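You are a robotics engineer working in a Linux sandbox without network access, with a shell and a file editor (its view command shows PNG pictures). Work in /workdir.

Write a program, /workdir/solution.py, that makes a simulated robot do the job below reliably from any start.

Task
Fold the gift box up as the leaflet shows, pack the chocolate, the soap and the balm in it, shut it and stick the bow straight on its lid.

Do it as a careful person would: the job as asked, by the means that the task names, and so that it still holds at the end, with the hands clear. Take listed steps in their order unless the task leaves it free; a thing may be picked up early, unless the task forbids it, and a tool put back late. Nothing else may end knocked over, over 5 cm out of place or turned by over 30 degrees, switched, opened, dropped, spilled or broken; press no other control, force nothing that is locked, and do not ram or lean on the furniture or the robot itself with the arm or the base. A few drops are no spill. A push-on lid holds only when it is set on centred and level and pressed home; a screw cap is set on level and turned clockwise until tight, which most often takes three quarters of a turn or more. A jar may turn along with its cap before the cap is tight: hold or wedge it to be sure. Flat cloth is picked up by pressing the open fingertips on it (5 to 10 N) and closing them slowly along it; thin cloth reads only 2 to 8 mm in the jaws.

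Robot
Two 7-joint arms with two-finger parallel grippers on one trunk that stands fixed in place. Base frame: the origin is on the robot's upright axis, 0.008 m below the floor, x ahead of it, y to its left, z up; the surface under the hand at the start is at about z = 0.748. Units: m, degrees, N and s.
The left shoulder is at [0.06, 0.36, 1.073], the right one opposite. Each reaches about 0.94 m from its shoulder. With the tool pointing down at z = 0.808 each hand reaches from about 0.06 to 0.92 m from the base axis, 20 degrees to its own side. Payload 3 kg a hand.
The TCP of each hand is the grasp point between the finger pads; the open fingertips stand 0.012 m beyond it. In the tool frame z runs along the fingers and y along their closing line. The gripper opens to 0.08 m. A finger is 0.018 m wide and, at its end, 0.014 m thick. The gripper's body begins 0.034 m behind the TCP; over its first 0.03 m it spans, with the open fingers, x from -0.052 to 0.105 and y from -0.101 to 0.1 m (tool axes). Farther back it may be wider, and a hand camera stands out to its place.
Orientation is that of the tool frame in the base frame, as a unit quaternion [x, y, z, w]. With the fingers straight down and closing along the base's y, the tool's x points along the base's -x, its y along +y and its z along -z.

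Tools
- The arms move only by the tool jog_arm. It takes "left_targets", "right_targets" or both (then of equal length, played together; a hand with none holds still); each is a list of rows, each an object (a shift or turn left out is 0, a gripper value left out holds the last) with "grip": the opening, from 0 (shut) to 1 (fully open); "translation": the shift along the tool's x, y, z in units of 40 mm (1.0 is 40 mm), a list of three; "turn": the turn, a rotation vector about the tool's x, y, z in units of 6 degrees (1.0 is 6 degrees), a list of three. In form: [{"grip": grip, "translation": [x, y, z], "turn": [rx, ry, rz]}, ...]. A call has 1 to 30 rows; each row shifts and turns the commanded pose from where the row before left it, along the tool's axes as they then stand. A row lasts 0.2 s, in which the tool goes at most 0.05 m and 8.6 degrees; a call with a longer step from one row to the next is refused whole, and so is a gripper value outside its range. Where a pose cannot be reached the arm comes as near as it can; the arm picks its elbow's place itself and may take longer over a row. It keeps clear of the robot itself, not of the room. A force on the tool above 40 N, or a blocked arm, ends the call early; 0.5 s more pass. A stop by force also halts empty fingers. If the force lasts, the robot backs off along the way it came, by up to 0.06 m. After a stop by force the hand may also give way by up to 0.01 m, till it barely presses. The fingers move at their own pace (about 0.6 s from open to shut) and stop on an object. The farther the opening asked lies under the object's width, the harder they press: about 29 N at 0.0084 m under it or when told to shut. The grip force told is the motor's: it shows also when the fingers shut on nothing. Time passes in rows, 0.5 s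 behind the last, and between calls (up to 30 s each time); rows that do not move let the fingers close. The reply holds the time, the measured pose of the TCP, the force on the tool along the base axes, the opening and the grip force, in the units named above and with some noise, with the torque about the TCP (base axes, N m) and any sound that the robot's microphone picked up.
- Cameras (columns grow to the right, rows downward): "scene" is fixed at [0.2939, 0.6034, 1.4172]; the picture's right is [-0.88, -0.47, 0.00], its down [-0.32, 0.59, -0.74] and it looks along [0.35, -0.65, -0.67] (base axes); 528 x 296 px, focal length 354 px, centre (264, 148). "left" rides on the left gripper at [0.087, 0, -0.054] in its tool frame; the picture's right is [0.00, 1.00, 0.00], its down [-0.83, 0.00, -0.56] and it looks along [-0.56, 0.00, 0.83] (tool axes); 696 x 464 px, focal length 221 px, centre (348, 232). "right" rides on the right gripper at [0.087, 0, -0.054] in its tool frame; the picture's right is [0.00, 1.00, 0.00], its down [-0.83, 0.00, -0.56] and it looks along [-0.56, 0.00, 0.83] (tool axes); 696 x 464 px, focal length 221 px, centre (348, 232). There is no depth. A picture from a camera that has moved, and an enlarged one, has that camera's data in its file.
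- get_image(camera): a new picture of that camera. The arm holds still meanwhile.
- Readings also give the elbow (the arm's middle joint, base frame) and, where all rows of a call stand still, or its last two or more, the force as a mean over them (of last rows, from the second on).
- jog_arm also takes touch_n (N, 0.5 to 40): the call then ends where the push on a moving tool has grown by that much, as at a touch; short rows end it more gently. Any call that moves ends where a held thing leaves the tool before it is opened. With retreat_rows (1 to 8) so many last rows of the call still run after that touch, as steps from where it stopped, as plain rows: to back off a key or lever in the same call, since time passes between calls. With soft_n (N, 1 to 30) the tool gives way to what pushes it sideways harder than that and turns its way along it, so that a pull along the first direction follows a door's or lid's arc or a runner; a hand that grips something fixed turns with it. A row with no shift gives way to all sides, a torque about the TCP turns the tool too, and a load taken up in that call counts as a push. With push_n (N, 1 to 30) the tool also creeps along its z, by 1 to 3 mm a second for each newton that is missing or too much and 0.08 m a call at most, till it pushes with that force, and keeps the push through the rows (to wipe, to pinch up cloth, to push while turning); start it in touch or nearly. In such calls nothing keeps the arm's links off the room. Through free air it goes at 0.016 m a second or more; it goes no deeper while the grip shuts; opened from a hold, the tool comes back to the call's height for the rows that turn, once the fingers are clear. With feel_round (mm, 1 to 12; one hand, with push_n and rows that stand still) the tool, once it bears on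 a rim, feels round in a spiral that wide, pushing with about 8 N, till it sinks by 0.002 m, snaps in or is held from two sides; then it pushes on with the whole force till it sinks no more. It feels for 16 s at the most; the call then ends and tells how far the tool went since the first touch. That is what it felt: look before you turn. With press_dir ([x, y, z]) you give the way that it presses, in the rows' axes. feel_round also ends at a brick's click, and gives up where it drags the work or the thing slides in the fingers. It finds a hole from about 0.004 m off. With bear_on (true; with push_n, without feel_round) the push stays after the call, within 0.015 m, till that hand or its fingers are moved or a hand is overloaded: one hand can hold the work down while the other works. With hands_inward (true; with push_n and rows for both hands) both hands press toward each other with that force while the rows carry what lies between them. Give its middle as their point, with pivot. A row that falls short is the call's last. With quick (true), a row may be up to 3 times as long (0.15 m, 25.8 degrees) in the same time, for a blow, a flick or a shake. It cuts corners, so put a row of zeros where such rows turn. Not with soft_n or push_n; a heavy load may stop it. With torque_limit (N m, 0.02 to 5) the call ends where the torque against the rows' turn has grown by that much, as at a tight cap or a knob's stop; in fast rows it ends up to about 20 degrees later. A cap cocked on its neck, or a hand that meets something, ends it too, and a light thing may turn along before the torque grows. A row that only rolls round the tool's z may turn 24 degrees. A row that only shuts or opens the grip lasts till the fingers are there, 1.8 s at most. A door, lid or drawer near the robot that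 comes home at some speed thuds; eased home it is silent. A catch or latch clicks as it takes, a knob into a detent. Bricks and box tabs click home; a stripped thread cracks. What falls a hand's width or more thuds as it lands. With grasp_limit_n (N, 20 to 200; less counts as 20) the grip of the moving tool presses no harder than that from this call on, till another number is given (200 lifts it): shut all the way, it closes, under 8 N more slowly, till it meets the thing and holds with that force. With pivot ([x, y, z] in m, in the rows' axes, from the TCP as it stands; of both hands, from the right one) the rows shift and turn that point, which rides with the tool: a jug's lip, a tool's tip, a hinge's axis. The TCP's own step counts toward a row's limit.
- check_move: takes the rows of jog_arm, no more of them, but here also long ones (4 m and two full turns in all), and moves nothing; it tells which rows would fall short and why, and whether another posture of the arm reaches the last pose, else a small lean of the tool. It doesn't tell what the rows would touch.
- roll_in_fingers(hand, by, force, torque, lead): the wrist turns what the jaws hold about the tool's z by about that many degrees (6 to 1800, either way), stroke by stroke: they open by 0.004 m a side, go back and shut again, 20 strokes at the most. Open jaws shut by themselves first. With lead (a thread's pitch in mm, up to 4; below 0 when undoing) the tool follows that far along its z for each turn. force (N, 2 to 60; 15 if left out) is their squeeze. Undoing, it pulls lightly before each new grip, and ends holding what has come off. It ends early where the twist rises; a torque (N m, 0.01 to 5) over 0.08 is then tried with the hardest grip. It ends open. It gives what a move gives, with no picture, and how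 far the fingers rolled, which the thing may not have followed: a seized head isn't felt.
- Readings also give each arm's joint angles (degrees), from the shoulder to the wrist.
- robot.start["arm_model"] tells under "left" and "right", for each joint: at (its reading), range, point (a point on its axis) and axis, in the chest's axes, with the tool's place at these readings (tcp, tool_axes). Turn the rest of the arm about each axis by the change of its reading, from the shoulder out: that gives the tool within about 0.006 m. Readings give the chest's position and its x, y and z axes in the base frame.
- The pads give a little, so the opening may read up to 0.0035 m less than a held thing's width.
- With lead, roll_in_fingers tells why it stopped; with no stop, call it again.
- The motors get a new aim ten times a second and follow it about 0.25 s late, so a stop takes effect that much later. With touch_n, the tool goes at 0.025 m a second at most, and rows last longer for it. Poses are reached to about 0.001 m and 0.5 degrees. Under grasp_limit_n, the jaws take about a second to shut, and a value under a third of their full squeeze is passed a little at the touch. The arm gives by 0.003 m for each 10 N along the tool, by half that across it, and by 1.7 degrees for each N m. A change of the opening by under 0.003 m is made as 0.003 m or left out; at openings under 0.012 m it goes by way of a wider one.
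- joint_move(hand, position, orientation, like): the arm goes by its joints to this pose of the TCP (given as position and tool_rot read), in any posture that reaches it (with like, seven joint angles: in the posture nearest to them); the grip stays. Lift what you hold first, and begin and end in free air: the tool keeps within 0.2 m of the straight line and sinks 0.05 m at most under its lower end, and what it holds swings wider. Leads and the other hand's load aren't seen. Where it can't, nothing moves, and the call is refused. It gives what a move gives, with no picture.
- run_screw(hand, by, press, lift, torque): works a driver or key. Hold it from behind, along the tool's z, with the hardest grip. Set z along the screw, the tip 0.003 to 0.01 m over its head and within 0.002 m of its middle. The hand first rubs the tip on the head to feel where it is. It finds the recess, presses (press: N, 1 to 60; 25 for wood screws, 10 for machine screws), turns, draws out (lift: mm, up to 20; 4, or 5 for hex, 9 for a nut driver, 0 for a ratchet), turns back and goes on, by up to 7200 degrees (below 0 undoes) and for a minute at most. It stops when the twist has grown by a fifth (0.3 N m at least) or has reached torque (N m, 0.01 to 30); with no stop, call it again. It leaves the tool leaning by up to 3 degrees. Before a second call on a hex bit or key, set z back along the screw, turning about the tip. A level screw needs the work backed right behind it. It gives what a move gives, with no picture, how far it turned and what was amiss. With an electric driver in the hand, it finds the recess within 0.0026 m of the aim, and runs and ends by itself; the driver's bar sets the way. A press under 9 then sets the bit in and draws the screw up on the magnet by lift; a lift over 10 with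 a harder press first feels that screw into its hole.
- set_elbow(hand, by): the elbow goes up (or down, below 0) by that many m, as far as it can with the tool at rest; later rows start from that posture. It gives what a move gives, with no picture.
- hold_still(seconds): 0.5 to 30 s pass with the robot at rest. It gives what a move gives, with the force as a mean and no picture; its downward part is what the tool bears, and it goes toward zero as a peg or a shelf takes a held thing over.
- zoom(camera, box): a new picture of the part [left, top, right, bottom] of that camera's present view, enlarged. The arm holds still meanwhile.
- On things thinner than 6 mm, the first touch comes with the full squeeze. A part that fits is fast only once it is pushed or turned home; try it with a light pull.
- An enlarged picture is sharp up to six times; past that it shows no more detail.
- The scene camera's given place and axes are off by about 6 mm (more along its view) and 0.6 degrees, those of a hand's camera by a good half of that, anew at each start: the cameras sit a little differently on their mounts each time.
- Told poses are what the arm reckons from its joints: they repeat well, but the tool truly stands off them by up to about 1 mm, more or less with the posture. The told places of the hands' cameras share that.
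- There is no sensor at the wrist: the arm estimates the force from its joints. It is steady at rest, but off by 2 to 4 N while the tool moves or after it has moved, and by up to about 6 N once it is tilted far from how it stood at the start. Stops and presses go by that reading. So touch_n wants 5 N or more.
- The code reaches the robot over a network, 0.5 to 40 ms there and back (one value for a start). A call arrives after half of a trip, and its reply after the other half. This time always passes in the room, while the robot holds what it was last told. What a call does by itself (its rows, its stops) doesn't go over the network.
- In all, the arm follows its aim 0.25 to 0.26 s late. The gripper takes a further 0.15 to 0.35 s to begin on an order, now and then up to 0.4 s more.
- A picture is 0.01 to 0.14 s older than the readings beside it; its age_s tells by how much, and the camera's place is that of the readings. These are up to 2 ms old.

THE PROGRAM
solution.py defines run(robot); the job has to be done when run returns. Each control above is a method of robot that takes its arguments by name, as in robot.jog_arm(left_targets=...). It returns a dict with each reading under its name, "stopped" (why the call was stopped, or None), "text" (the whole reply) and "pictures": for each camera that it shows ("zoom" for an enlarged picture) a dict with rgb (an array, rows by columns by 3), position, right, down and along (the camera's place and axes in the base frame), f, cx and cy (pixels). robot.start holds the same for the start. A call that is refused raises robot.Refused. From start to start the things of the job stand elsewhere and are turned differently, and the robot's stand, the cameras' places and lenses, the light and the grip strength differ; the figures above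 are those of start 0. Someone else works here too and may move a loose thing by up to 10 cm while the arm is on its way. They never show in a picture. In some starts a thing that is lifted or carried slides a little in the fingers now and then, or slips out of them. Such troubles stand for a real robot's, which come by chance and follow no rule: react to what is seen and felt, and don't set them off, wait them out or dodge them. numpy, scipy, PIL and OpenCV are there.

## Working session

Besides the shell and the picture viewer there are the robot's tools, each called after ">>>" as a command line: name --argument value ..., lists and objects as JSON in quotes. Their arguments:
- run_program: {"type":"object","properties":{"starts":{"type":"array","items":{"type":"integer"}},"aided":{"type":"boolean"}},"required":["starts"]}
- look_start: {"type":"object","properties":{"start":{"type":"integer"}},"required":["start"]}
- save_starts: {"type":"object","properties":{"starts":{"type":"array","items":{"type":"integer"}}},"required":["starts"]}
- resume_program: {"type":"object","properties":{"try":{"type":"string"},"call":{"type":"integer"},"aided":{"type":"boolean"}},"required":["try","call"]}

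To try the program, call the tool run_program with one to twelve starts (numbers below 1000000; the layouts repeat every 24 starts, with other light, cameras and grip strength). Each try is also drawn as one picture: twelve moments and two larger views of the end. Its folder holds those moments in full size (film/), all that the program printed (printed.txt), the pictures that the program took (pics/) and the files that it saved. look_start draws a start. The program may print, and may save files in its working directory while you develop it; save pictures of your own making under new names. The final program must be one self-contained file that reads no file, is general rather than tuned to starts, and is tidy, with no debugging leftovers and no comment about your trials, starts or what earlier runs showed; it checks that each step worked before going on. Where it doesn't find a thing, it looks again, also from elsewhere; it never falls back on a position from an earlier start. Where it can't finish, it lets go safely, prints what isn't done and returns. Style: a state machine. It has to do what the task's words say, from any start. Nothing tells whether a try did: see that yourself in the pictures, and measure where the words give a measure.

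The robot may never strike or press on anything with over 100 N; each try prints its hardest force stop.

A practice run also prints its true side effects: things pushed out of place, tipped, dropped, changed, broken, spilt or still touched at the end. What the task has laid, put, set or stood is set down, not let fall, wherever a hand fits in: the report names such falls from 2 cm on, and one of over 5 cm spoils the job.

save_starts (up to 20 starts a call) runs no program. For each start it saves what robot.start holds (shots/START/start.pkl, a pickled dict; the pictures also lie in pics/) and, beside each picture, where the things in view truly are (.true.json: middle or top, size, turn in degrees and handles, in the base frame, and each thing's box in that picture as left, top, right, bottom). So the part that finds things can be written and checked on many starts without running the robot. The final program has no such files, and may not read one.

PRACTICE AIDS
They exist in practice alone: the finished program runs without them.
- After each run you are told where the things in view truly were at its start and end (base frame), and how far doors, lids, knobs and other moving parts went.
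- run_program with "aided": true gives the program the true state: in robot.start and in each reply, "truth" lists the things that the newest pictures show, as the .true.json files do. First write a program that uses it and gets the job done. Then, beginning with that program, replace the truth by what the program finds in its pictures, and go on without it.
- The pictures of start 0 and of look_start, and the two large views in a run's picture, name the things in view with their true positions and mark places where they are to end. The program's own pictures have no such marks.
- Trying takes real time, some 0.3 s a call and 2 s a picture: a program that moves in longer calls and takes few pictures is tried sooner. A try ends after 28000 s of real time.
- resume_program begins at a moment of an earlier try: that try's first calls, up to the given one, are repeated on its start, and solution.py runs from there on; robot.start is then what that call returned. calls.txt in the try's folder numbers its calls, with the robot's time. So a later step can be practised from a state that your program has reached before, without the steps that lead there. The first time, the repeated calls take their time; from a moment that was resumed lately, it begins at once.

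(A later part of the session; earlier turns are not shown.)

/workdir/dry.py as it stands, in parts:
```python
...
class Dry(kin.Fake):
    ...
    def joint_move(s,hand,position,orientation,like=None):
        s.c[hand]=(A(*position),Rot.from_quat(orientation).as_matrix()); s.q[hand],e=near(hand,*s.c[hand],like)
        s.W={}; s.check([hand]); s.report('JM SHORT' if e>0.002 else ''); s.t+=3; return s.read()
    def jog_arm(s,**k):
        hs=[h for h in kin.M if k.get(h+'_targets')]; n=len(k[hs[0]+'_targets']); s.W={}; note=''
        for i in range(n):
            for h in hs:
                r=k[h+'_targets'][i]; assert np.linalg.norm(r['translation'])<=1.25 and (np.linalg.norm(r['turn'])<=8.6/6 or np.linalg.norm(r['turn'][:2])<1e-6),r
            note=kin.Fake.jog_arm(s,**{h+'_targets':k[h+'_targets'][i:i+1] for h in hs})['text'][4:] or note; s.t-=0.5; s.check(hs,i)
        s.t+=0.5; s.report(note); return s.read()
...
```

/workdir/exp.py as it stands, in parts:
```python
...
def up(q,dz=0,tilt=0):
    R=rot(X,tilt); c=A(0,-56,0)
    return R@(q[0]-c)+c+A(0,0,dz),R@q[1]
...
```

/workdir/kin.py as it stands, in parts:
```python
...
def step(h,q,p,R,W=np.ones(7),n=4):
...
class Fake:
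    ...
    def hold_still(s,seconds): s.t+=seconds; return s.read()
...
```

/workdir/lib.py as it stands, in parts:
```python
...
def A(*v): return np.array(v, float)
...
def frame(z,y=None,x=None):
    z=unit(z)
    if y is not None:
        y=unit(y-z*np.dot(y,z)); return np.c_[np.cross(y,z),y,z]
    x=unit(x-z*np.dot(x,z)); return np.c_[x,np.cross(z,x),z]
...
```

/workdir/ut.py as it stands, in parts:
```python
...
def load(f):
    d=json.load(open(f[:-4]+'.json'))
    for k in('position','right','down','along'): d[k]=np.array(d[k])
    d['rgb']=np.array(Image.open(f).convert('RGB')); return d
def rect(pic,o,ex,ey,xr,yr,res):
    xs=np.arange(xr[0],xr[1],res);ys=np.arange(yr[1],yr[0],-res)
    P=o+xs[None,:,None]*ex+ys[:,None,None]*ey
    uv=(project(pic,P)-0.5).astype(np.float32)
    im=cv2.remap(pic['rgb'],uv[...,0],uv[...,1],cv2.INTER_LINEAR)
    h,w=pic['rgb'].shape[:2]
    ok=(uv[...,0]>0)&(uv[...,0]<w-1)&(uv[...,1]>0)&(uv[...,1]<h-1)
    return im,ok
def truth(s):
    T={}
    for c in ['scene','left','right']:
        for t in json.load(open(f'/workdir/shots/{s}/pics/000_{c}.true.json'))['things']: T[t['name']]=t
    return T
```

```bash
cd /workdir && cat dry.py && cat geo.py && cat kin.py && cat ut.py st.py mont.py last.sh
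```

```text
"""dry.py RUN T | START : kinematic run of solution.py with clearance warnings (uses ex() notes for the box's shape)"""
import sys,pickle,os,inspect,numpy as np
from lib import *
import kin,geo
from scipy.spatial import ConvexHull
def near(h,p,R,like):
    q=np.clip(A(*like),kin.LIM[:,0]+1,kin.LIM[:,1]-1); p0,R0=kin.fk(h,q)[:2]; rv=Rot.from_matrix(R0.T@R).as_rotvec()
    for f in np.linspace(0.1,1,10): q,e=kin.step(h,q,p0+(p-p0)*f,R0@Rot.from_rotvec(rv*f).as_matrix(),n=8)
    F=kin.family(h,q,25); return F[np.argmin(((F-like)**2).sum(1))],e
def seg(a,b,c,d):
    s=np.linspace(0,1,12)[:,None]; return np.linalg.norm((a+(b-a)*s)[:,None]-(c+(d-c)*s)[None],axis=2).min()
class Dry(kin.Fake):
    B=None; k={}; geom=True; out=print; lim=5; jlim=8
    def note_(s,B,**k):
        s.B=B; s.k={**s.k,**k}; s.P=geo.S(geo.panels(**{n:v for n,v in s.k.items() if v is not None})) if s.geom and not s.k.get('off') else {}
    def joint_move(s,hand,position,orientation,like=None):
        s.c[hand]=(A(*position),Rot.from_quat(orientation).as_matrix()); s.q[hand],e=near(hand,*s.c[hand],like)
        s.W={}; s.check([hand]); s.report('JM SHORT' if e>0.002 else ''); s.t+=3; return s.read()
    def jog_arm(s,**k):
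        hs=[h for h in kin.M if k.get(h+'_targets')]; n=len(k[hs[0]+'_targets']); s.W={}; note=''
        for i in range(n):
            for h in hs:
                r=k[h+'_targets'][i]; assert np.linalg.norm(r['translation'])<=1.25 and (np.linalg.norm(r['turn'])<=8.6/6 or np.linalg.norm(r['turn'][:2])<1e-6),r
            note=kin.Fake.jog_arm(s,**{h+'_targets':k[h+'_targets'][i:i+1] for h in hs})['text'][4:] or note; s.t-=0.5; s.check(hs,i)
        s.t+=0.5; s.report(note); return s.read()
    def check(s,hs,i=0):
        def w(n,d):
            if d<s.W.get(n,(1e9,))[0]: s.W[n]=(d,i)
        for h in hs:
            m=np.minimum(s.q[h]-kin.LIM[:,0],kin.LIM[:,1]-s.q[h])
            for j in np.where(m<s.jlim)[0]: w(f'{h[0]}J{j+1}',m[j])
        pt={h:kin.fk(h,s.q[h])[3] for h in kin.M}
        L={}
        for h in kin.M:
            p,R=s.c[h]; z=R[:,2]; q=pt[h]
            L[h]=[('fore',q[3],q[4],140),('wr',q[4],p-z*.21,80),('fl',p-z*.26,p-z*.1,65),('body',p-z*.07-R[:,1]*.08,p-z*.07+R[:,1]*.08,36),('cam',p-z*.067,p-z*.067+R[:,0]*.09,36)]
        if np.linalg.norm(s.c['left'][0]-s.c['right'][0])<0.45:
            d,n=min((seg(*x[1:3],*y[1:3])*1000-x[3]-y[3]-20*({x[0],y[0]}=={'fore','body'}),x[0]+'/'+y[0]) for x in L['left'] for y in L['right'])
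            if d<0: w('arms.'+n,d)
        if s.B is None: return
        B=s.B
        for h in hs:
            d=(pt[h][4][2]-B.o[2])*1000-60
            if d<35 and (B.R.T@(pt[h][4]-B.o))[1]>-0.14: w(h[0]+'.wrist5/table',d)
        if not s.geom: return
        H={h:geo.hand(B.R.T@(s.c[h][0]-B.o)*1000,B.R.T@s.c[h][1],s.w[h]*1000) for h in kin.M}
        O={'o.'+n:geo.hs(q) for n,q in H['left' if hs[-1]=='right' else 'right'].items()} if np.linalg.norm(s.c['left'][0]-s.c['right'][0])<0.3 else {}
        for h in hs:
            for n,q in H[h].items():
                fin=n[0]=='f'; on=q[q[:,1]>-100]
                if len(on) and on[:,2].min()<(0 if fin else 12 if on[np.argmin(on[:,2]),0]<250 else 36): w(f'{h[0]}.{n}/table',on[:,2].min())
                lo,hi=q.min(0)-s.lim,q.max(0)+s.lim; e=None
                for m,p in {**s.P,**(O if h==hs[-1] else {})}.items():
                    if fin and m in s.k.get('touch','').split(): continue
                    p=p[((p>lo)&(p<hi)).all(1)]
                    if len(p):
                        e=ConvexHull(q).equations if e is None else e
                        d=(p@e[:,:3].T+e[:,3]).max(1).min()
                        if d<(2 if fin else s.lim): w(f'{h[0]}.{n[:2] if fin else n}/{m}',d)
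    def report(s,note):
        if s.W or note:
            ln=[f.lineno for f in inspect.stack(0) if f.filename=='solution.py' and f.lineno>s.first]
            s.out(f'L{ln[0]-s.first if ln else 0}',note,' '.join(f'{n}:{d:.0f}@{i}' for n,(d,i) in s.W.items()))
def load():
    src=open('/workdir/solution.py').read(); G={}; os.chdir('/workdir/tmp'); exec(compile(src,'solution.py','exec'),G)
    Dry.first=src[:src.index('#JOB')].count('\n'); return G
def start(a):
    if len(a)==2:
        import glob
        L=pickle.load(open(glob.glob(f'/workdir/runs/{a[0]}*/states.pkl')[0],'rb')); L=[r for r in L if r['t']<=float(a[1])+0.05]
        return L[-1],list({t['name']:t for r in L for t in r.get('truth') or []}.values())
    import ut
    return pickle.load(open(f'/workdir/shots/{a[0]}/start.pkl','rb')),list(ut.truth(int(a[0])).values())
if __name__=='__main__':
    G=load(); R=Dry(*start(sys.argv[1:])); G['ex']=R.note_; G['DRY']=True
    G['state']=lambda a,tag,*x,j=False,**k:j and print(' ',tag,*[np.round(R.q[h]).astype(int).tolist() for h in kin.M])
    G['run'](R); print('t',round(R.t))
"""clearance checker, box frame, mm. panels(angles) ; hand(p,R,w) ; clear(...) ; draw(...)"""
import numpy as np, cv2
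from scipy.spatial import ConvexHull
from lib import A,unit,rot,X,Y,Z,frame
EAR=[(0,2.3),(48.5,2.3),(52.5,6),(52.5,42.5),(27,56.5),(0,58.5)]
WING=[(0,3),(22,12),(37,27),(52.5,50),(52.5,87),(0,106)]
def panels(**k):
    g=lambda n:k.get(n,0)
    P={}
    def add(n,o,a,b,pts): P[n]=np.array([o+a*x+b*y for x,y in pts])
    rc=lambda w,h:[(-w,0),(w,0),(w,h),(-w,h)]
    add('base',A(0,-56,0),X,Y,rc(85.7,112))
    for n,s in(('f',-1),('b',1)):
        R=rot(X,s*g(n)); d=R@Y*s; nn=R@Z; o=A(0,56*s,0)
        add(n,o,X,d,rc(83.5,60))
        for m,t in(('l',-1),('r',1)):
            e=np.radians(g(m+n+'e')); add(m+n+'e',o+X*83.5*t,X*t*np.cos(e)+nn*np.sin(e),d,EAR)
    o=o+d*60; R=rot(X,g('b')+g('lid')); d=R@Y; nn=R@Z
    add('lid',o,X,d,rc(77.5,110))
    for m,t in(('l',-1),('r',1)):
        e=np.radians(g(m+'w')); add(m+'w',o+X*77.5*t,X*t*np.cos(e)+nn*np.sin(e),d,WING)
    add('tuck',o+d*110,X,rot(X,g('b')+g('lid')+g('tuck'))@Y,[(-74,0),(74,0),(74,35),(68,49),(54,55),(-54,55),(-68,49),(-74,35)])
    for m,t in(('l',-1),('r',1)):
        o=A(85.7*t,0,0); a=0
        for n,L,w0,w1 in(('o',60,56,56),('t',4.7,55,55),('i',59.5,54,51)):
            a+=np.radians(g(m+n)); d=X*t*np.cos(a)+Z*np.sin(a)
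            add(m+n,o,Y,d,[(-w0,0),(w0,0),(w1,L),(-w1,L)]); o=o+d*L
    if 'T' in k:
        R,c=k['T']; P={n:(q-c)@R.T+c for n,q in P.items()}
    return P
def fr(*L): return np.array([(x,y,z) for z,x0,x1,y0,y1 in L for x in(x0,x1) for y in(y0,y1)],float)
def hand(p,R,w=0):
    H={}
    for n,s in(('f+',1),('f-',-1)):
        a=s*w/2
        H[n+'t']=fr((12,-9,9,a,a+s*14),(-6,-9,9,a,a+s*15))
        H[n+'k']=fr((-6,-9,9,a+s,a+s*15),(-25,-10.5,10.5,a+s,a+s*25),(-37,-10.5,10.5,a+s,a+s*25))
    H['body']=fr((-35,-19,19,-100,100),(-60,-26,26,-102,102),(-100,-31,31,-102,102),(-125,-31,31,-98,98))
    H['block']=fr((-48,-52,-30,-20,20),(-85,-52,-30,-20,20))
    H['cam']=fr((-48,72,106,-15,15),(-85,72,108,-15,15))
    H['brk']=fr((-62,25,72,-15,15),(-85,25,72,-15,15))
    H['wrist']=np.array([(46*np.cos(t),46*np.sin(t),z) for t in np.arange(12)*np.pi/6 for z in(-108,-260)])
    return {n:q@R.T+p for n,q in H.items()}
def samp(q,d=2.5):
    c=q.mean(0); out=[]
    for a,b in zip(q,np.roll(q,-1,0)):
        n=int(np.linalg.norm(b-a)/d)+1; e=a+(b-a)*(np.arange(n)/n)[:,None]
        out+=[c+(e-c)*s for s in np.linspace(1,0.05,12)]
    return np.vstack(out)
def hs(q):
    h=ConvexHull(q); E={tuple(sorted((s[i],s[i-1]))) for s in h.simplices for i in range(3)}
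    return np.vstack([q[a]+(q[b]-q[a])*np.linspace(0,1,25)[:,None] for a,b in E])
def dist(q,pts):
    e=ConvexHull(q).equations
    return (pts@e[:,:3].T+e[:,3]).max(1).min()
def clear(H,P=None,H2=None,lim=8,edge=-1e9):
    out=[]
    S={n:samp(q) for n,q in (P or {}).items()}
    S.update({'o.'+n:hs(q) for n,q in (H2 or {}).items()})
    for n,q in H.items():
        s=hs(q); d=np.maximum(s[:,2]+0.75,edge-s[:,1]).min()
        if d<lim: out.append(f'{n}/table {d:.0f}')
        lo,hi=q.min(0)-lim,q.max(0)+lim
        for m,s in S.items():
            s=s[((s>lo)&(s<hi)).all(1)]
            if len(s):
                d=dist(q,s)
                if d<lim: out.append(f'{n}/{m} {d:.0f}')
    return ', '.join(out)
def draw(scenes,out,views=((0,0),(90,0),(0,90)),S=300,sc=0.6,c=(0,0,70)):
    rows=[]
    for az,el in views:
        row=[]
        V=rot(Z,az)@rot(X,-el)
        for items in scenes:
            im=np.full((S,S,3),255,np.uint8)
            f=lambda q:np.int32(np.c_[S/2+sc*((q-c)@V[:,0]),S/2-sc*((q-c)@V[:,2])]*8)
            for D,col in zip(items,[(60,60,220),(200,80,0),(0,150,0)]):
                for n,q in D.items(): cv2.polylines(im,[cv2.convexHull(f(q))],True,col,1,cv2.LINE_AA,3)
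            row.append(im)
        rows.append(np.hstack(row))
    cv2.imwrite(out,np.vstack(rows))
def mind(H,P,skip=(),H2=None):
    best=(99,'')
    for n,q in H.items():
        d=q[:,2].min()
        if d<best[0]: best=(d,n+'/table')
        for m,s in P.items():
            if m in skip and n[0]=='f': continue
            d=dist(q,s)
            if d<best[0]: best=(d,n+'/'+m)
    return round(float(best[0]),1),best[1]
def S(P,H=None): return {**{n:samp(q,5) for n,q in P.items()},**{'o.'+n:hs(q) for n,q in (H or {}).items()}}
import pickle,numpy as np
from lib import *
ST=pickle.load(open('/workdir/shots/19/start.pkl','rb'))
M={h:{k:np.array(v,float) for k,v in m.items()} for h,m in ST['arm_model'].items()}
C=A(*ST['chest position']); LIM=M['left']['range']
def rod(a,t):
    K=np.array([[0,-a[2],a[1]],[a[2],0,-a[0]],[-a[1],a[0],0]]); return np.eye(3)+np.sin(t)*K+(1-np.cos(t))*K@K
def fk(h,q):
    m=M[h]; R=np.eye(3); t=C.copy(); ax=[];pt=[]
    for i in range(7):
        a=unit(m['axis'][i]);p=m['point'][i]
        ax.append(R@a);pt.append(R@p+t)
        Q=rod(a,np.radians(q[i]-m['at'][i])); t=t+R@(p-Q@p); R=R@Q
    p=R@m['tcp']+t; ax=np.array(ax);pt=np.array(pt)
    return p,R@m['tool_axes'].T,np.vstack([np.cross(ax,p-pt).T,ax.T]),pt
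def step(h,q,p,R,W=np.ones(7),n=4):
    q=q.copy()
    for _ in range(n):
        p0,R0,J,_=fk(h,q); E=R@R0.T
        e=np.r_[p-p0,0.5*A(E[2,1]-E[1,2],E[0,2]-E[2,0],E[1,0]-E[0,1])]
        w=W.copy()
        for _ in range(3):
            dq=np.degrees(w*(J.T@np.linalg.solve((J*w)@J.T+1e-5*np.eye(6),e)))
            bad=((q+dq<LIM[:,0])|(q+dq>LIM[:,1]))&(w>0)
            if not bad.any(): break
            w[bad]=0
        q=np.clip(q+dq*min(1,10/(np.abs(dq).max()+1e-9)),LIM[:,0],LIM[:,1])
        if np.abs(e).max()<2e-3: break
    return q,np.linalg.norm(p-fk(h,q)[0])
class Fake:
    """kinematics only"""
    class Refused(Exception): pass
    def __init__(s,st=ST,truth=None):
        s.q={h:A(*st[h+'_joint angles']) for h in M}; s.w={h:0.08 for h in M}; s.t=0; s.truth=truth; s.note=''
        s.c={h:fk(h,s.q[h])[:2] for h in M}; s.start=s.read(); s.trace={h:[] for h in M}
    def read(s):
        r={'t':round(s.t,1),'stopped':None,'text':'t: '+s.note,'truth':s.truth}; s.note=''
        for h in M:
            p,R,_,pt=fk(h,s.q[h]); r.update({h+'_position':p,h+'_tool_rot':Rot.from_matrix(R).as_quat(),h+'_force':[0,0,0],h+'_grasp_force':0,h+'_width':max(s.w[h],0.0019),h+'_joint angles':s.q[h],h+'_elbow':pt[3]})
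        return r
    def jog_arm(s,**k):
        for h in M:
            rows=k.get(h+'_targets') or []
            for row in rows:
                p,R=s.c[h]; d=R@A(*row.get('translation',(0,0,0)))*0.04; rv=np.radians(A(*row.get('turn',(0,0,0)))*6)
                q0=s.q[h]
                for f in(0.5,1):
                    s.c[h]=(p+d*f,R@Rot.from_rotvec(rv*f).as_matrix()); s.q[h],e=step(h,s.q[h],*s.c[h])
                if e>0.002: s.note=f'\n{h} SHORT {e:.3f}'
                s.trace[h].append(s.q[h]); s.w[h]=row.get('grip',s.w[h]/0.08)*0.08
            if rows: n=len(rows)
        s.t+=0.2*n+0.5; return s.read()
    def hold_still(s,seconds): s.t+=seconds; return s.read()
    def zoom(s,**k): return {}
def family(h,q,n=60):
    """self motion through q"""
    p,R=fk(h,q)[:2]; out=[]
    for sg in(-1,1):
        c=q.copy(); d=None; L=[]
        for i in range(n):
            v=np.linalg.svd(fk(h,c)[2])[2][-1]
            v=v*(sg*np.sign(v[2]) if d is None else np.sign(v@d)); d=v
            c=c+v*6
            if ((c<LIM[:,0])|(c>LIM[:,1])).any(): break
            c,_=step(h,c,p,R); L.append(c)
        out=L[::-1]+[q] if sg<0 else out+L
    return np.array(out)
import json,numpy as np,cv2,glob,pickle
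from PIL import Image
from lib import *
def load(f):
    d=json.load(open(f[:-4]+'.json'))
    for k in('position','right','down','along'): d[k]=np.array(d[k])
    d['rgb']=np.array(Image.open(f).convert('RGB')); return d
def rect(pic,o,ex,ey,xr,yr,res):
    xs=np.arange(xr[0],xr[1],res);ys=np.arange(yr[1],yr[0],-res)
    P=o+xs[None,:,None]*ex+ys[:,None,None]*ey
    uv=(project(pic,P)-0.5).astype(np.float32)
    im=cv2.remap(pic['rgb'],uv[...,0],uv[...,1],cv2.INTER_LINEAR)
    h,w=pic['rgb'].shape[:2]
    ok=(uv[...,0]>0)&(uv[...,0]<w-1)&(uv[...,1]>0)&(uv[...,1]<h-1)
    return im,ok
def truth(s):
    T={}
    for c in ['scene','left','right']:
        for t in json.load(open(f'/workdir/shots/{s}/pics/000_{c}.true.json'))['things']: T[t['name']]=t
    return T
import pickle,sys,glob,numpy as np
for r in pickle.load(open(glob.glob(f'/workdir/runs/{sys.argv[1]}*/states.pkl')[0],'rb'))[-int(sys.argv[2]):]:
    print(r['t'],[(t['centre'],t['yaw']) for t in r['truth'] if t['name']==(sys.argv[3:] or ['gift box'])[0]],r['left_position'],r['right_position'])
import sys,glob
from PIL import Image, ImageDraw
def mont(files,out,cols=3,w=None):
    ims=[Image.open(f).convert('RGB') for f in files]
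    if w: ims=[i.resize((w,int(i.size[1]*w/i.size[0])),Image.LANCZOS) for i in ims]
    W=max(i.size[0] for i in ims);H=max(i.size[1] for i in ims)
    rows=(len(ims)+cols-1)//cols
    M=Image.new('RGB',(W*cols,H*rows))
    for k,(i,f) in enumerate(zip(ims,files)):
        ImageDraw.Draw(i).text((3,3),f.split('/')[-1],fill=(255,255,0))
        M.paste(i,((k%cols)*W,(k//cols)*H))
    M.save(out)
if __name__=='__main__':
    out=sys.argv[1];cols=int(sys.argv[2]);w=int(sys.argv[3])
    mont(sys.argv[4:],out,cols,w or None)
#!/bin/bash
ls -d /workdir/runs/*/ | tail -${1:-1}
```

View /workdir/tmp/leaf.png

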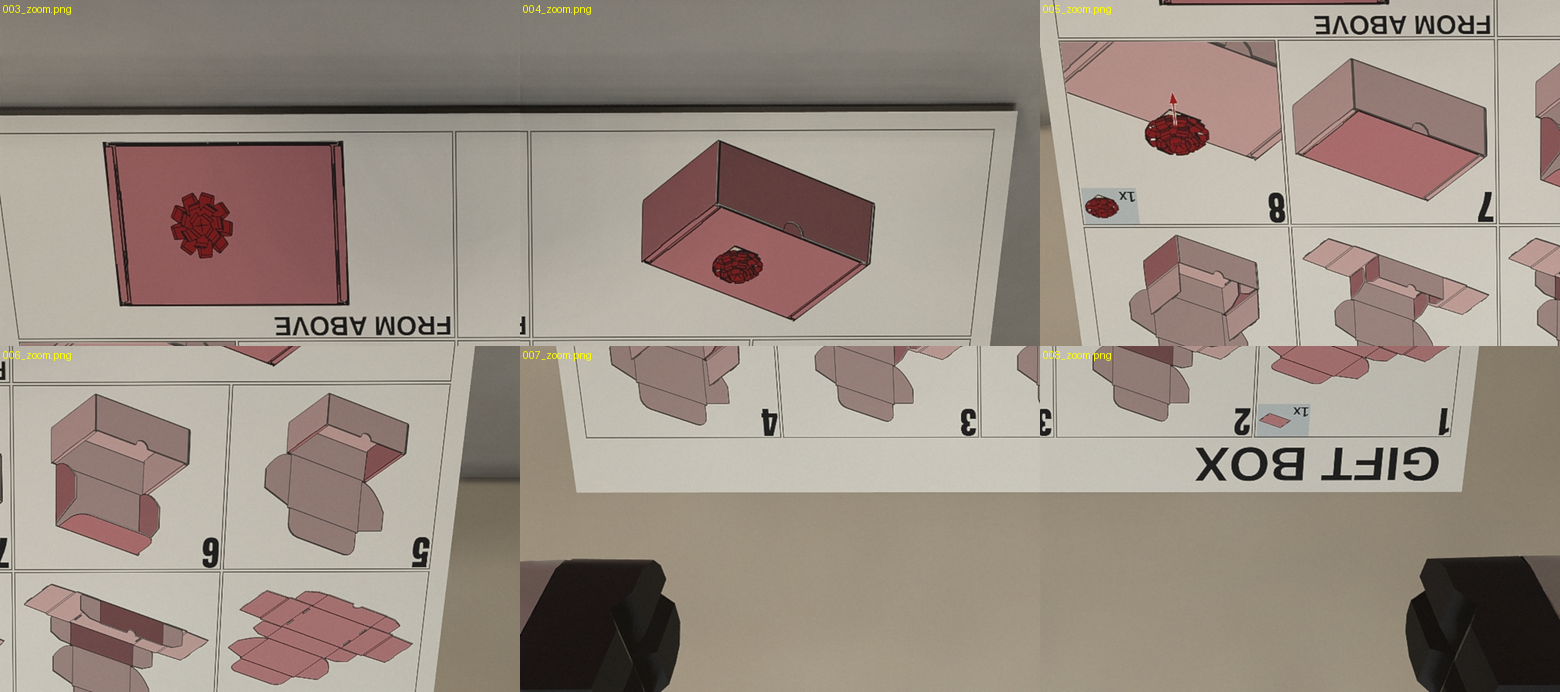

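View /workdir/start0/pics/000_left.png

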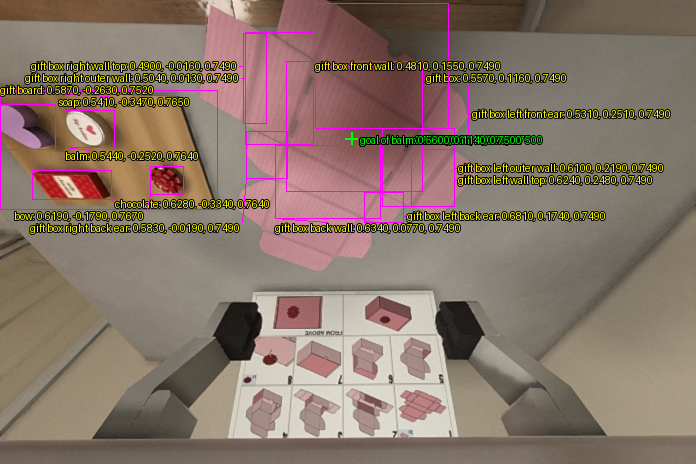

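```bash
cd /workdir && python3 -c "
import ut,json
T=ut.truth(0)
for n,t in T.items():
    if not n.startswith('gift box ') or 'inside' in n: print(n,json.dumps(t)[:600])
d=json.load(open('shots/0/pics/000_left.true.json'))
print([k for k in d])
print({k:v for k,v in d.items() if k!='things'})
"

```

```text
gift box {"name": "gift box", "centre": [0.557, 0.116, 0.749], "size": [0.171, 0.112, 0.002], "yaw": -117.0, "tilt": 0, "foot_top_z": [0.748, 0.75], "box": [567, 96, 696, 221]}
chocolate {"name": "chocolate", "centre": [0.628, -0.334, 0.764], "size": [0.042, 0.085, 0.016], "yaw": -2.0, "tilt": 0, "foot_top_z": [0.756, 0.772], "box": [302, 201, 360, 230]}
gift box inside {"name": "gift box inside", "top": [0.56, 0.114, 0.75], "size": [0.132, 0.086], "yaw": -117.0}
soap {"name": "soap", "centre": [0.541, -0.347, 0.765], "size": [0.054, 0.049, 0.018], "yaw": -2.0, "tilt": 0, "foot_top_z": [0.756, 0.774], "box": [300, 137, 338, 181]}
balm {"name": "balm", "centre": [0.544, -0.252, 0.764], "size": [0.046, 0.046, 0.017], "yaw": -2.0, "tilt": 0, "foot_top_z": [0.756, 0.773], "box": [373, 143, 409, 180]}
bow {"name": "bow", "centre": [0.619, -0.179, 0.767], "size": [0.047, 0.047, 0.022], "yaw": -2.0, "tilt": 0, "foot_top_z": [0.756, 0.778], "box": [418, 198, 448, 225]}
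gift board {"name": "gift board", "centre": [0.587, -0.263, 0.752], "size": [0.17, 0.28, 0.008], "yaw": -2.0, "tilt": 0, "foot_top_z": [0.748, 0.756], "box": [275, 121, 495, 237]}
['time_s', 'things']
{'time_s': 0.0}
```

```bash
cd /workdir && cat > tmp/leafs.py <<'E'
import sys; sys.path.insert(0,'/workdir')
import ut,numpy as np,cv2
from lib import *
from PIL import Image
ims=[]
for s in range(24):
    T=ut.truth(s)
    n=[k for k in T if 'leaf' in k or 'instr' in k]
    print(s,[(k,T[k]['centre'],T[k].get('yaw'),T[k].get('size'),T[k].get('tilt')) for k in n])
E
python3 tmp/leafs.py
```

```text
0 []
1 []
2 []
3 []
4 []
5 []
6 []
7 []
8 []
9 []
10 []
11 []
12 []
13 []
14 []
15 []
16 []
17 []
18 []
19 []
20 []
21 []
22 []
23 []
```

```bash
cd /workdir && cat > tmp/leafs.py <<'E'
import sys; sys.path.insert(0,'/workdir')
import ut,numpy as np,cv2
from lib import *
from PIL import Image
ims=[]
for s in range(24):
    T=ut.truth(s); z=T['gift box']['centre'][2]
    best=None
    for c in ('left','right'):
        p=ut.load(f'/workdir/shots/{s}/pics/000_{c}.png')
        im,ok=ut.rect(p,A(0,0,z),-Y,X,(-0.55,0.45),(0.38,1.18),0.004)
        if best is None: best=im.copy(); m=ok
        else: best[~m]=im[~m]
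    cv2.putText(best,str(s),(3,14),0,0.5,(255,255,0),1)
    ims.append(best)
Image.fromarray(np.vstack([np.hstack(ims[i:i+6]) for i in range(0,24,6)])).save('/workdir/tmp/m.png')
E
python3 tmp/leafs.py
```

```text
(no output)
```

View /workdir/tmp/m.png

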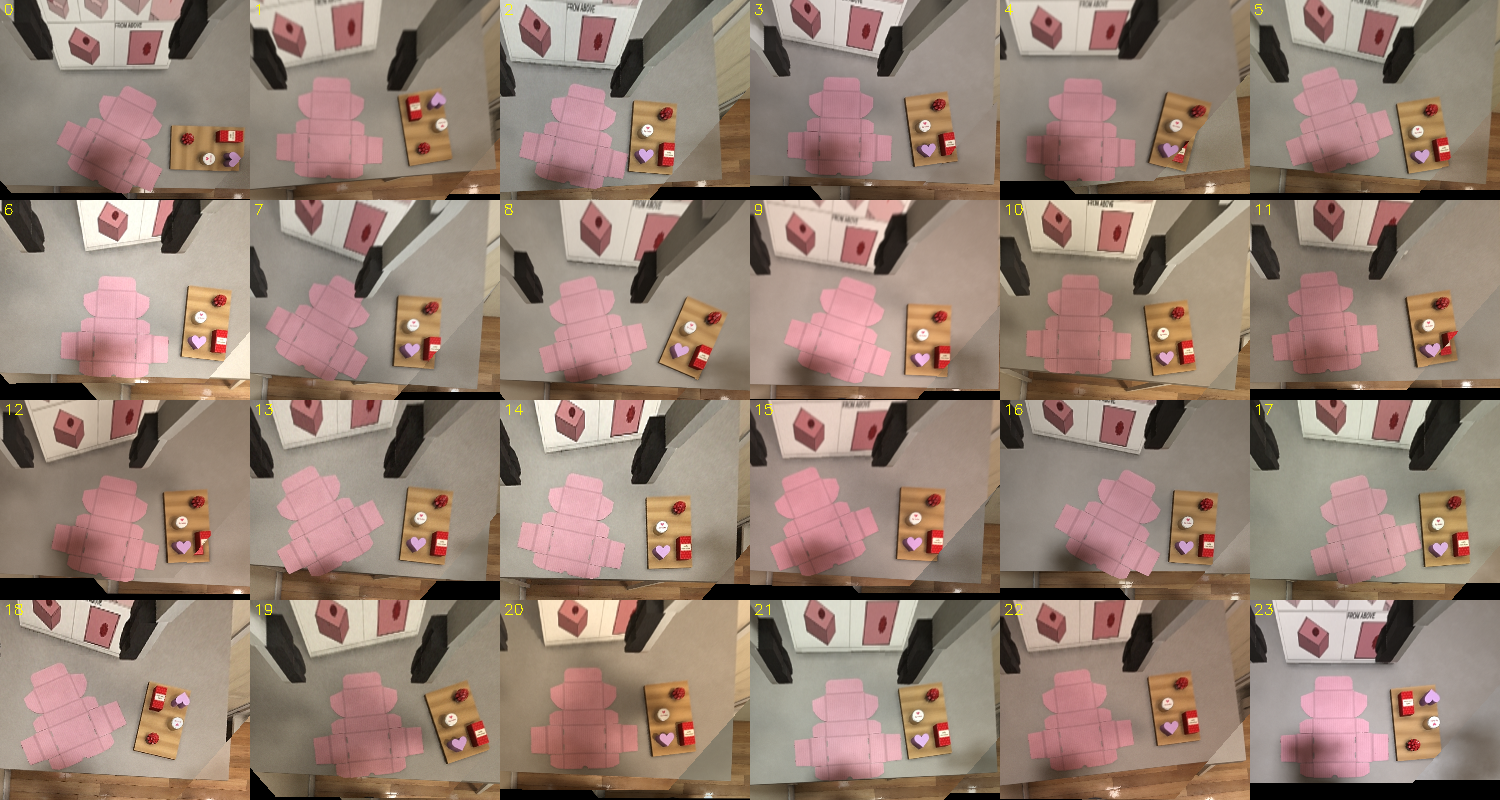

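```bash
cd /workdir
mkdir -p src && cat > src/a_base.py <<'E'
"""Folds a gift box from its flat blank, packs three gifts, shuts it and sticks a bow on it.

Lengths are in millimetres and angles in degrees. The box's frame sits in the middle of its
floor: u to the right, v to the back (toward the lid) and z up. Hand poses are written for the
right hand in that frame; the left hand takes them in the mirrored frame.
"""
from collections import Counter, namedtuple

import cv2
import numpy as np
from scipy import ndimage
from scipy.spatial.transform import Rotation

RIGHT, LEFT = 1, -1
HAND = {RIGHT: "right", LEFT: "left"}
X, Y, Z = np.eye(3)


class Setback(Exception):
    """A step did not come out as it should."""


# ---------------------------------------------------------------------------------- geometry

def vec(*values):
    return np.array(values, float)


def unit(v):
    return v / np.linalg.norm(v, axis=-1, keepdims=True)


def rot(axis, angle):
    return cv2.Rodrigues(unit(axis) * np.radians(angle))[0]


def wrap(angle, period=360):
    return (angle + period / 2) % period - period / 2


def slope(angle):
    """The direction that rises by this angle from v, over the top toward the front."""
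    return rot(X, angle) @ Y


def axes(z, x):
    """Tool axes with the fingers along z and the camera on the side of x."""
    z = unit(z)
    x = unit(x - z * (x @ z))
    return np.column_stack([x, np.cross(z, x), z])


class Pose(namedtuple("Pose", "p R width", defaults=[0])):
    """Place of the TCP, tool axes and jaw opening."""

    def opened(self, width):
        return self._replace(width=width)

    def shifted(self, u=0, v=0, z=0):
        return self._replace(p=self.p + (u, v, z))

    def backed(self, distance):
        return self._replace(p=self.p - self.R[:, 2] * distance)

    def tipped(self, angle, v):
        """Turned about the line along u that lies on the table at v."""
        turn = rot(X, angle)
        return Pose(turn @ (self.p - Y * v) + Y * v, turn @ self.R, self.width)


def touching(point, R, spot, width=0):
    """The pose that brings a spot of the hand (tool axes) to a point."""
    return Pose(vec(*point) - R @ spot, R, width)


class Frame(namedtuple("Frame", "origin yaw side", defaults=[RIGHT])):
    """An upright frame in the robot's base frame; u is mirrored for the left hand."""

    def of(self, side):
        return self._replace(side=side)

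    def point(self, p):
        return self.origin + (np.asarray(p) * (self.side, 1, 1)) @ rot(Z, self.yaw).T

    def local(self, p):
        return (p - self.origin) @ rot(Z, self.yaw) * (self.side, 1, 1)

    def moved(self, u=0, v=0, z=0, yaw=0):
        return Frame(self.point((u, v, z)), self.yaw + yaw, self.side)

    def toward(self, other, share):
        return Frame(self.origin + (other.origin - self.origin) * share,
                     self.yaw + wrap(other.yaw - self.yaw) * share, self.side)

    def pose(self, pose):
        R = np.diag([self.side, 1, 1]) @ pose.R @ np.diag([1, self.side, 1])
        return Pose(self.point(pose.p), rot(Z, self.yaw) @ R, pose.width)

    def path(self, *poses):
        """The way of this frame's hand through the poses, as Arms.move takes it."""
        return {self.side: [self.pose(pose) for pose in poses]}


# -------------------------------------------------------------------------------------- arms

class Arms:
    """Moves the hands through poses in the base frame and keeps the newest readings."""

    def __init__(self, robot):
        self.robot = robot
        self.reading = robot.start
        self.clicks = 0
        self.aim = {side: self.pose(side) for side in HAND}

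    def note(self, reading):
        self.reading = reading
        dev_reading(reading)  #DEV
        for line in reading["text"].splitlines():
            if line.startswith("heard"):
                self.clicks += line.count("click")

    def pose(self, side):
        R = Rotation.from_quat(self.reading[HAND[side] + "_tool_rot"]).as_matrix()
        return Pose(vec(*self.reading[HAND[side] + "_position"]) * 1000, R, self.width(side))

    def width(self, side):
        return self.reading[HAND[side] + "_width"] * 1000

    def force(self, side):
        return vec(*self.reading[HAND[side] + "_force"])

    def wait(self, seconds):
        self.note(self.robot.hold_still(seconds=seconds))

    def swing(self, side, pose, posture):
        """Goes to the pose by the joints, into the posture nearest to the given one."""
        self.note(self.robot.joint_move(
            hand=HAND[side], position=(pose.p / 1000).tolist(),
            orientation=Rotation.from_matrix(pose.R).as_quat().tolist(), like=list(posture)))
        self.aim[side] = pose.opened(self.aim[side].width)
        if self.reading["stopped"]:
            self.resume()
            raise Setback(self.reading["stopped"])

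    def resume(self):
        """After a stop the rows go on from where the hands are."""
        self.aim = {side: self.pose(side).opened(self.aim[side].width) for side in HAND}

    def move(self, paths, step=45, turn=8.4, **options):
        """Takes the hands through their poses in step. True if a touch ended the move."""
        rows = self.divide(paths, step, turn)
        while rows:
            now, rows = rows[:30], rows[30:]
            targets = {HAND[side] + "_targets": [self.row(side, row[side]) for row in now]
                       for side in paths}
            self.note(self.robot.jog_arm(**targets, **options))
            reason = self.reading["stopped"]
            if not reason and "out of reach" in self.reading["text"]:
                reason = "a pose is out of reach"
            if not reason:
                continue
            self.resume()
            if "left the tool" in reason:
                rest = now[int(reason.split()[3]) - 1:] + rows
                rows = self.divide({side: [row[side] for row in rest] for side in paths},
                                   step, turn)
            elif "as much as was asked" in reason:
                return True
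            else:
                raise Setback(reason)
        return False

    def divide(self, paths, step, turn):
        """Cuts the paths into rows no longer than step and turn."""
        rows, here = [], self.aim
        for goals in zip(*paths.values()):
            goals = dict(zip(paths, goals))
            shift = {side: goal.p - here[side].p for side, goal in goals.items()}
            twist = {side: Rotation.from_matrix(here[side].R.T @ goal.R).as_rotvec()
                     for side, goal in goals.items()}
            count = 1 + int(0.9999 * max(
                max(np.linalg.norm(shift[side]) / step,
                    np.degrees(np.linalg.norm(twist[side])) / turn) for side in goals))
            for share in np.arange(1, count + 1) / count:
                rows.append({side: Pose(here[side].p + shift[side] * share,
                                        here[side].R @ cv2.Rodrigues(twist[side] * share)[0],
                                        goal.width) for side, goal in goals.items()})
            here = goals
        return rows

    def row(self, side, pose):
        last, self.aim[side] = self.aim[side], pose
        twist = Rotation.from_matrix(last.R.T @ pose.R).as_rotvec()
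        return {"translation": (last.R.T @ (pose.p - last.p) / 40).tolist(),
                "turn": (np.degrees(twist) / 6).tolist(),
                "grip": float(np.clip(pose.width / 80, 0, 1))}


E
cat > src/c_moves.py <<'E'
# -------------------------------------------------------------------------------- hand poses

TIP = vec(0, 0, 12)
HINGE = vec(0, 56, 60)
UPRIGHT = axes(-Z, -Y)
INWARD = axes(-Z, -X)
OUTWARD = axes(-Z, X)
CLEAR = vec(290, -40, 230)

# Joint angles near which an arm has room for each kind of work.
POSTURES = {
    "upright": (20, 20, 0, 110, 0, 50, 20),
    "hold": (-17, 50, 58, 125, -100, 45, 20),
    "ears": (4, 30, 23, 137, 133, 39, 4),
    "wing": (-45, 80, 70, 95, -5, 65, -80),
    "nip": (-20, 50, 30, 95, 50, 70, 10),
    "prop": (-15, 72, 35, 75, 30, 90, 50),
}


def leaning(angle):
    """Tool axes with the camera in front and the wrist leaning outward."""
    return rot(Y, angle) @ UPRIGHT


def rake(height):
    """Shut fingertips in the corner between the side flap and the back ear of the blank."""
    return touching((149, 62, height), rot(X, 15) @ UPRIGHT, (9, 0, 12))


def front_pinch(angle):
    """Jaws on the far end of the front wall, which stands at this angle."""
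    along = slope(180 - angle)
    return Pose(vec(-68, -56, 0) + along * 48, axes(-along, X))


def lid_pinch(back, lid):
    """Jaws on the flat wing, from the side, for these angles of back wall and lid."""
    along = slope(back + lid)
    return Pose(vec(118, 56, 0) + slope(back) * 60 + along * 72, axes(-X, -along))


def front_hold(angle=90):
    """Jaws on the near end of the front wall, from above."""
    return Pose(vec(60, -56, 47), rot(Y, 15) @ OUTWARD).tipped(90 - angle, -56)


def ear_push(end, angle, reach=36, gap=0):
    """Shut fingers on the outer face of the front (end -1) or back (end 1) ear."""
    if end < 0:
        R = rot(Z, -25) @ rot(Y, 58) @ INWARD
    else:
        R = rot(Z, -5) @ rot(Y, 68) @ INWARD @ rot(Z, -6)
    turn = rot(Z, -angle * end)
    normal = turn @ Y * end
    room = 1 + gap + 14 * abs(normal @ R[:, 1]) + 9 * abs(normal @ R[:, 0])
    return touching(vec(83.5, 56 * end, 37) + turn @ X * reach + normal * room, R, TIP)


def flap_lift(angle, reach=103):
    """Shut fingertips under the side flap, which stands at this angle."""
    R = rot(Z, -20) @ rot(Y, 40) @ INWARD
    return touching(vec(85.7, -30, 0) + rot(Y, -angle) @ (reach, 0, -1), R, (9, 0, 12))


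def flap_push(u, z):
    """The back of the inner finger of the open hand at (u, z)."""
    return touching((u, 0, z), leaning(25), (0, 42, 12), 56)


def flap_roll(angle, reach, lean, width=None):
    """The inner finger on the inner wall, rolled over by angle; the other on the outer wall."""
    a = np.radians(angle)
    u = 85.7 - 4.7 * np.sin(a / 2) - reach * np.sin(a) + 0.75 * np.cos(a)
    z = 60 + 4.7 * np.cos(a / 2) + reach * np.cos(a) + 0.75 * np.sin(a)
    width = width or (86.5 - u) / np.cos(np.radians(lean))
    return touching((u, 0, z), leaning(lean), (0, width / 2, 12), width)


def astride(z, width):
    """The hand astride the doubled side wall."""
    return Pose(vec(83.4, 0, z), UPRIGHT, width)


def tuck_pinch(lid, tuck):
    """Jaws on the tuck flap; here and below, lid is the lid's slope."""
    along = slope(lid + tuck)
    return Pose(HINGE + X * 45 + slope(lid) * 110 + along * 46, axes(-along, X))


def wing_pinch(lid, wing):
    """Jaws on the wing, which is folded by this angle."""
    along = rot(slope(lid), -wing) @ X
    R = axes(-along - slope(lid) * np.tan(np.radians(25)), along)
    return Pose(HINGE + X * 77.5 + slope(lid) * 76 + along * 39, R)


def wing_nip(lid, u, depth=35):
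    """One fingertip holds the wing in at u, the other spans the ridge of lid and tuck flap."""
    span = np.clip(lid + 40, 116, 177)
    down = slope(span + 90)
    skew = np.radians(np.interp(lid, (66, 120), (20, 35)))
    R = axes(-X + down * np.tan(skew), slope(span))
    width = 46.7 / np.cos(skew)
    point = HINGE + X * u + slope(lid) * 110 + down * 46 + slope(lid + 90) * (depth - 35)
    return touching(point, R, (0, -width / 2, 12), width)


def back_prop(v=56.5):
    """Shut fingers behind the back wall, from the side."""
    return touching((51, v, 42), rot(Z, 22) @ rot(Y, 64) @ INWARD, (9, -14, 12))


def tuck_cup(lid, tuck, reach, width=None):
    """One fingertip bends the tuck flap in, the other rests on the lid."""
    R = axes(slope(305), X)
    tuck_normal, lid_normal = slope(lid + tuck + 90), slope(lid + 90)
    point = X * -30 + slope(lid) * 110 + slope(lid + tuck) * reach
    point -= tuck_normal * (0.75 + 14 * max(0, tuck_normal @ R[:, 1]))
    width = width or (point @ lid_normal + 0.75) / (R[:, 1] @ lid_normal)
    return touching(HINGE + point, R, (0, width / 2, 12), width)


def lid_press(lid):
    """The rear fingertip alone on the lid, near its front edge."""
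    point = HINGE - X * 30 + slope(lid) * 98 - slope(lid + 90) * 0.75
    return touching(point, axes(slope(305), X), (0, -22.5, 12), 45)


E
grep -a -h -o "stopped[^\n]\{0,200\}" runs/0[345]*/log.txt | sort | uniq -c | sort -rn | head; python3 - <<'E'
import pickle,glob
seen=set()
for f in sorted(glob.glob('/workdir/runs/*/states.pkl')):
    for r in pickle.load(open(f,'rb')):
        s=r.get('stopped')
        if s and s[18:60] not in seen: seen.add(s[18:60]); print(f.split('/')[-2],s[:300])
E
cat runs/052*/log.txt | cut -c1-200; cat runs/054*/log.txt | cut -c1-200
```

```text
      1 stopped i
034_start19 stopped in row 1 (right hand): the held thing left the tool; the commanded pose is now the measured one
039_start19 stopped in row 1 (left hand): the force on the tool passed its limit at 80 N (the readings are from after the stop); the commanded pose is now the measured one
040_start19 stopped in row 4 (right hand): the force on the tool passed its limit at 76 N (the readings are from after the stop); the commanded pose is now the measured one
041_start19 stopped in row 1 (right hand): the force on the tool changed by as much as was asked; the commanded pose now lies on the row's line, as far along as the tool got
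044_start19 stopped in row 4 (left hand): the arm was blocked (arm near the other arm); the commanded pose is now the measured one
0 421.2 b=91 lbe=90 li=85 lw=89 lo=90 lt=94 rfe=90 ri=90 rw=89 ro=90 rt=89 | 0,0,0 y0 t0 R[198.4,-102.8,239.8]F[0,0,1]w0.0
    [339. 168.  18.] -71.0 0 [0.746, 0.768] 20.0
hover 427.4 lfe=90 lid=82 rbe=90 | 0,0,0 y0 t0 R[338.9,168.4,53.1]F[-1,0,-2]w69.9
    [339. 168.  18.] -71.0 0 [0.746, 0.768] 0.1
down 429.7  | 0,0,0 y0 t0 R[338.7,168.5,24.1]F[0,-1,0]w69.9
    [339. 168.  18.] -71.0 0 [0.746, 0.768] 0.0
w48 431.2  | 0,0,0 y0 t0 R[338.7,168.6,24.1]F[0,0,0]w47.8
    [339. 168.  18.] -71.0 0 [0.746, 0.768] 0.1
w44 432.4  | 0,0,0 y0 t0 R[338.6,168.5,24.1]F[-1,-1,0]w45.9
    [339. 168.  18.] -71.0 0 [0.746, 0.768] 18.5
w41 433.1  | 0,0,0 y0 t0 R[338.6,168.5,24.1]F[-1,-1,0]w45.9
    [339. 168.  18.] -71.0 0 [0.746, 0.768] 18.9
w38 433.9  | 0,0,0 y0 t0 R[338.6,168.5,24.1]F[0,-1,0]w45.9
    [339. 168.  18.] -71.0 0 [0.746, 0.768] 18.8
z9 434.6  | 0,0,0 y0 t0 R[338.6,168.6,27.1]F[-1,-1,-1]w45.9
    [339. 168.  21.] -71.0 0 [0.749, 0.771] 18.7
z14 435.5  | 0,0,0 y0 t0 R[338.7,168.6,31.9]F[-1,-1,-1]w45.9
    [339. 168.  26.] -71.0 0 [0.754, 0.776] 18.9
z30 436.8  | 0,0,0 y0 t0 R[339.0,168.4,47.8]F[0,0,-1]w45.9
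    [339. 168.  42.] -71.0 0 [0.769, 0.792] 18.8
over 440.9 f=89 tuck=97 | 0,0,0 y0 t0 R[20.7,0.6,95.5]F[0,-1,0]w45.9
    [21. -1. 90.] -89.0 7 [0.814, 0.843] 18.3
touch 442.2  | 0,0,0 y0 t0 R[20.8,0.7,85.0]F[0,0,0]w45.9 TOUCH
    [21. -1. 79.] -89.0 7 [0.804, 0.832] 18.8
w 444.7  | 0,0,0 y0 t0 R[20.8,0.7,85.0]F[0,0,1]w45.9
    [21. -1. 79.] -89.0 7 [0.804, 0.832] 19.0
open 445.9  | 0,0,0 y0 t0 R[20.8,-0.6,85.2]F[0,-1,0]w69.9
    [21. -1. 79.] -89.0 7 [0.804, 0.832] 0.0
shove 447.2  | 3,-1,0 y0 t0 R[40.8,-0.4,85.2]F[0,0,0]w69.9
    [30. -0. 79.] -87.0 7 [0.804, 0.832] 0.0
press 445.8 b=91 f=89 lfe=90 li=85 lw=89 lo=90 lt=94 lid=82 rfe=90 ri=90 rw=89 ro=90 rt=89 tuck=96 | None R[20.9,0.4,85.1]F[0,-2,10]w45.9
    [21. -1. 79.] -89.0 7 [0.804, 0.832] 18.6
w 449.3  | None R[20.9,0.5,85.1]F[0,-1,9]w45.9
    [21. -1. 79.] -89.0 7 [0.804, 0.832] 18.4
open 451.1  | None R[21.4,0.2,85.2]F[0,0,0]w69.9
    [22. -2. 79.] -89.0 7 [0.804, 0.832] 0.0
shove 452.8  | None R[50.0,-0.4,84.9]F[-1,1,-1]w69.9
    [38.  2. 79.] -85.0 7 [0.804, 0.832] 0.1
shove 454.9  | None R[10.4,-0.2,84.8]F[1,0,-1]w69.9
    [22.  6. 78.] -91.0 7 [0.803, 0.832] 0.0
```

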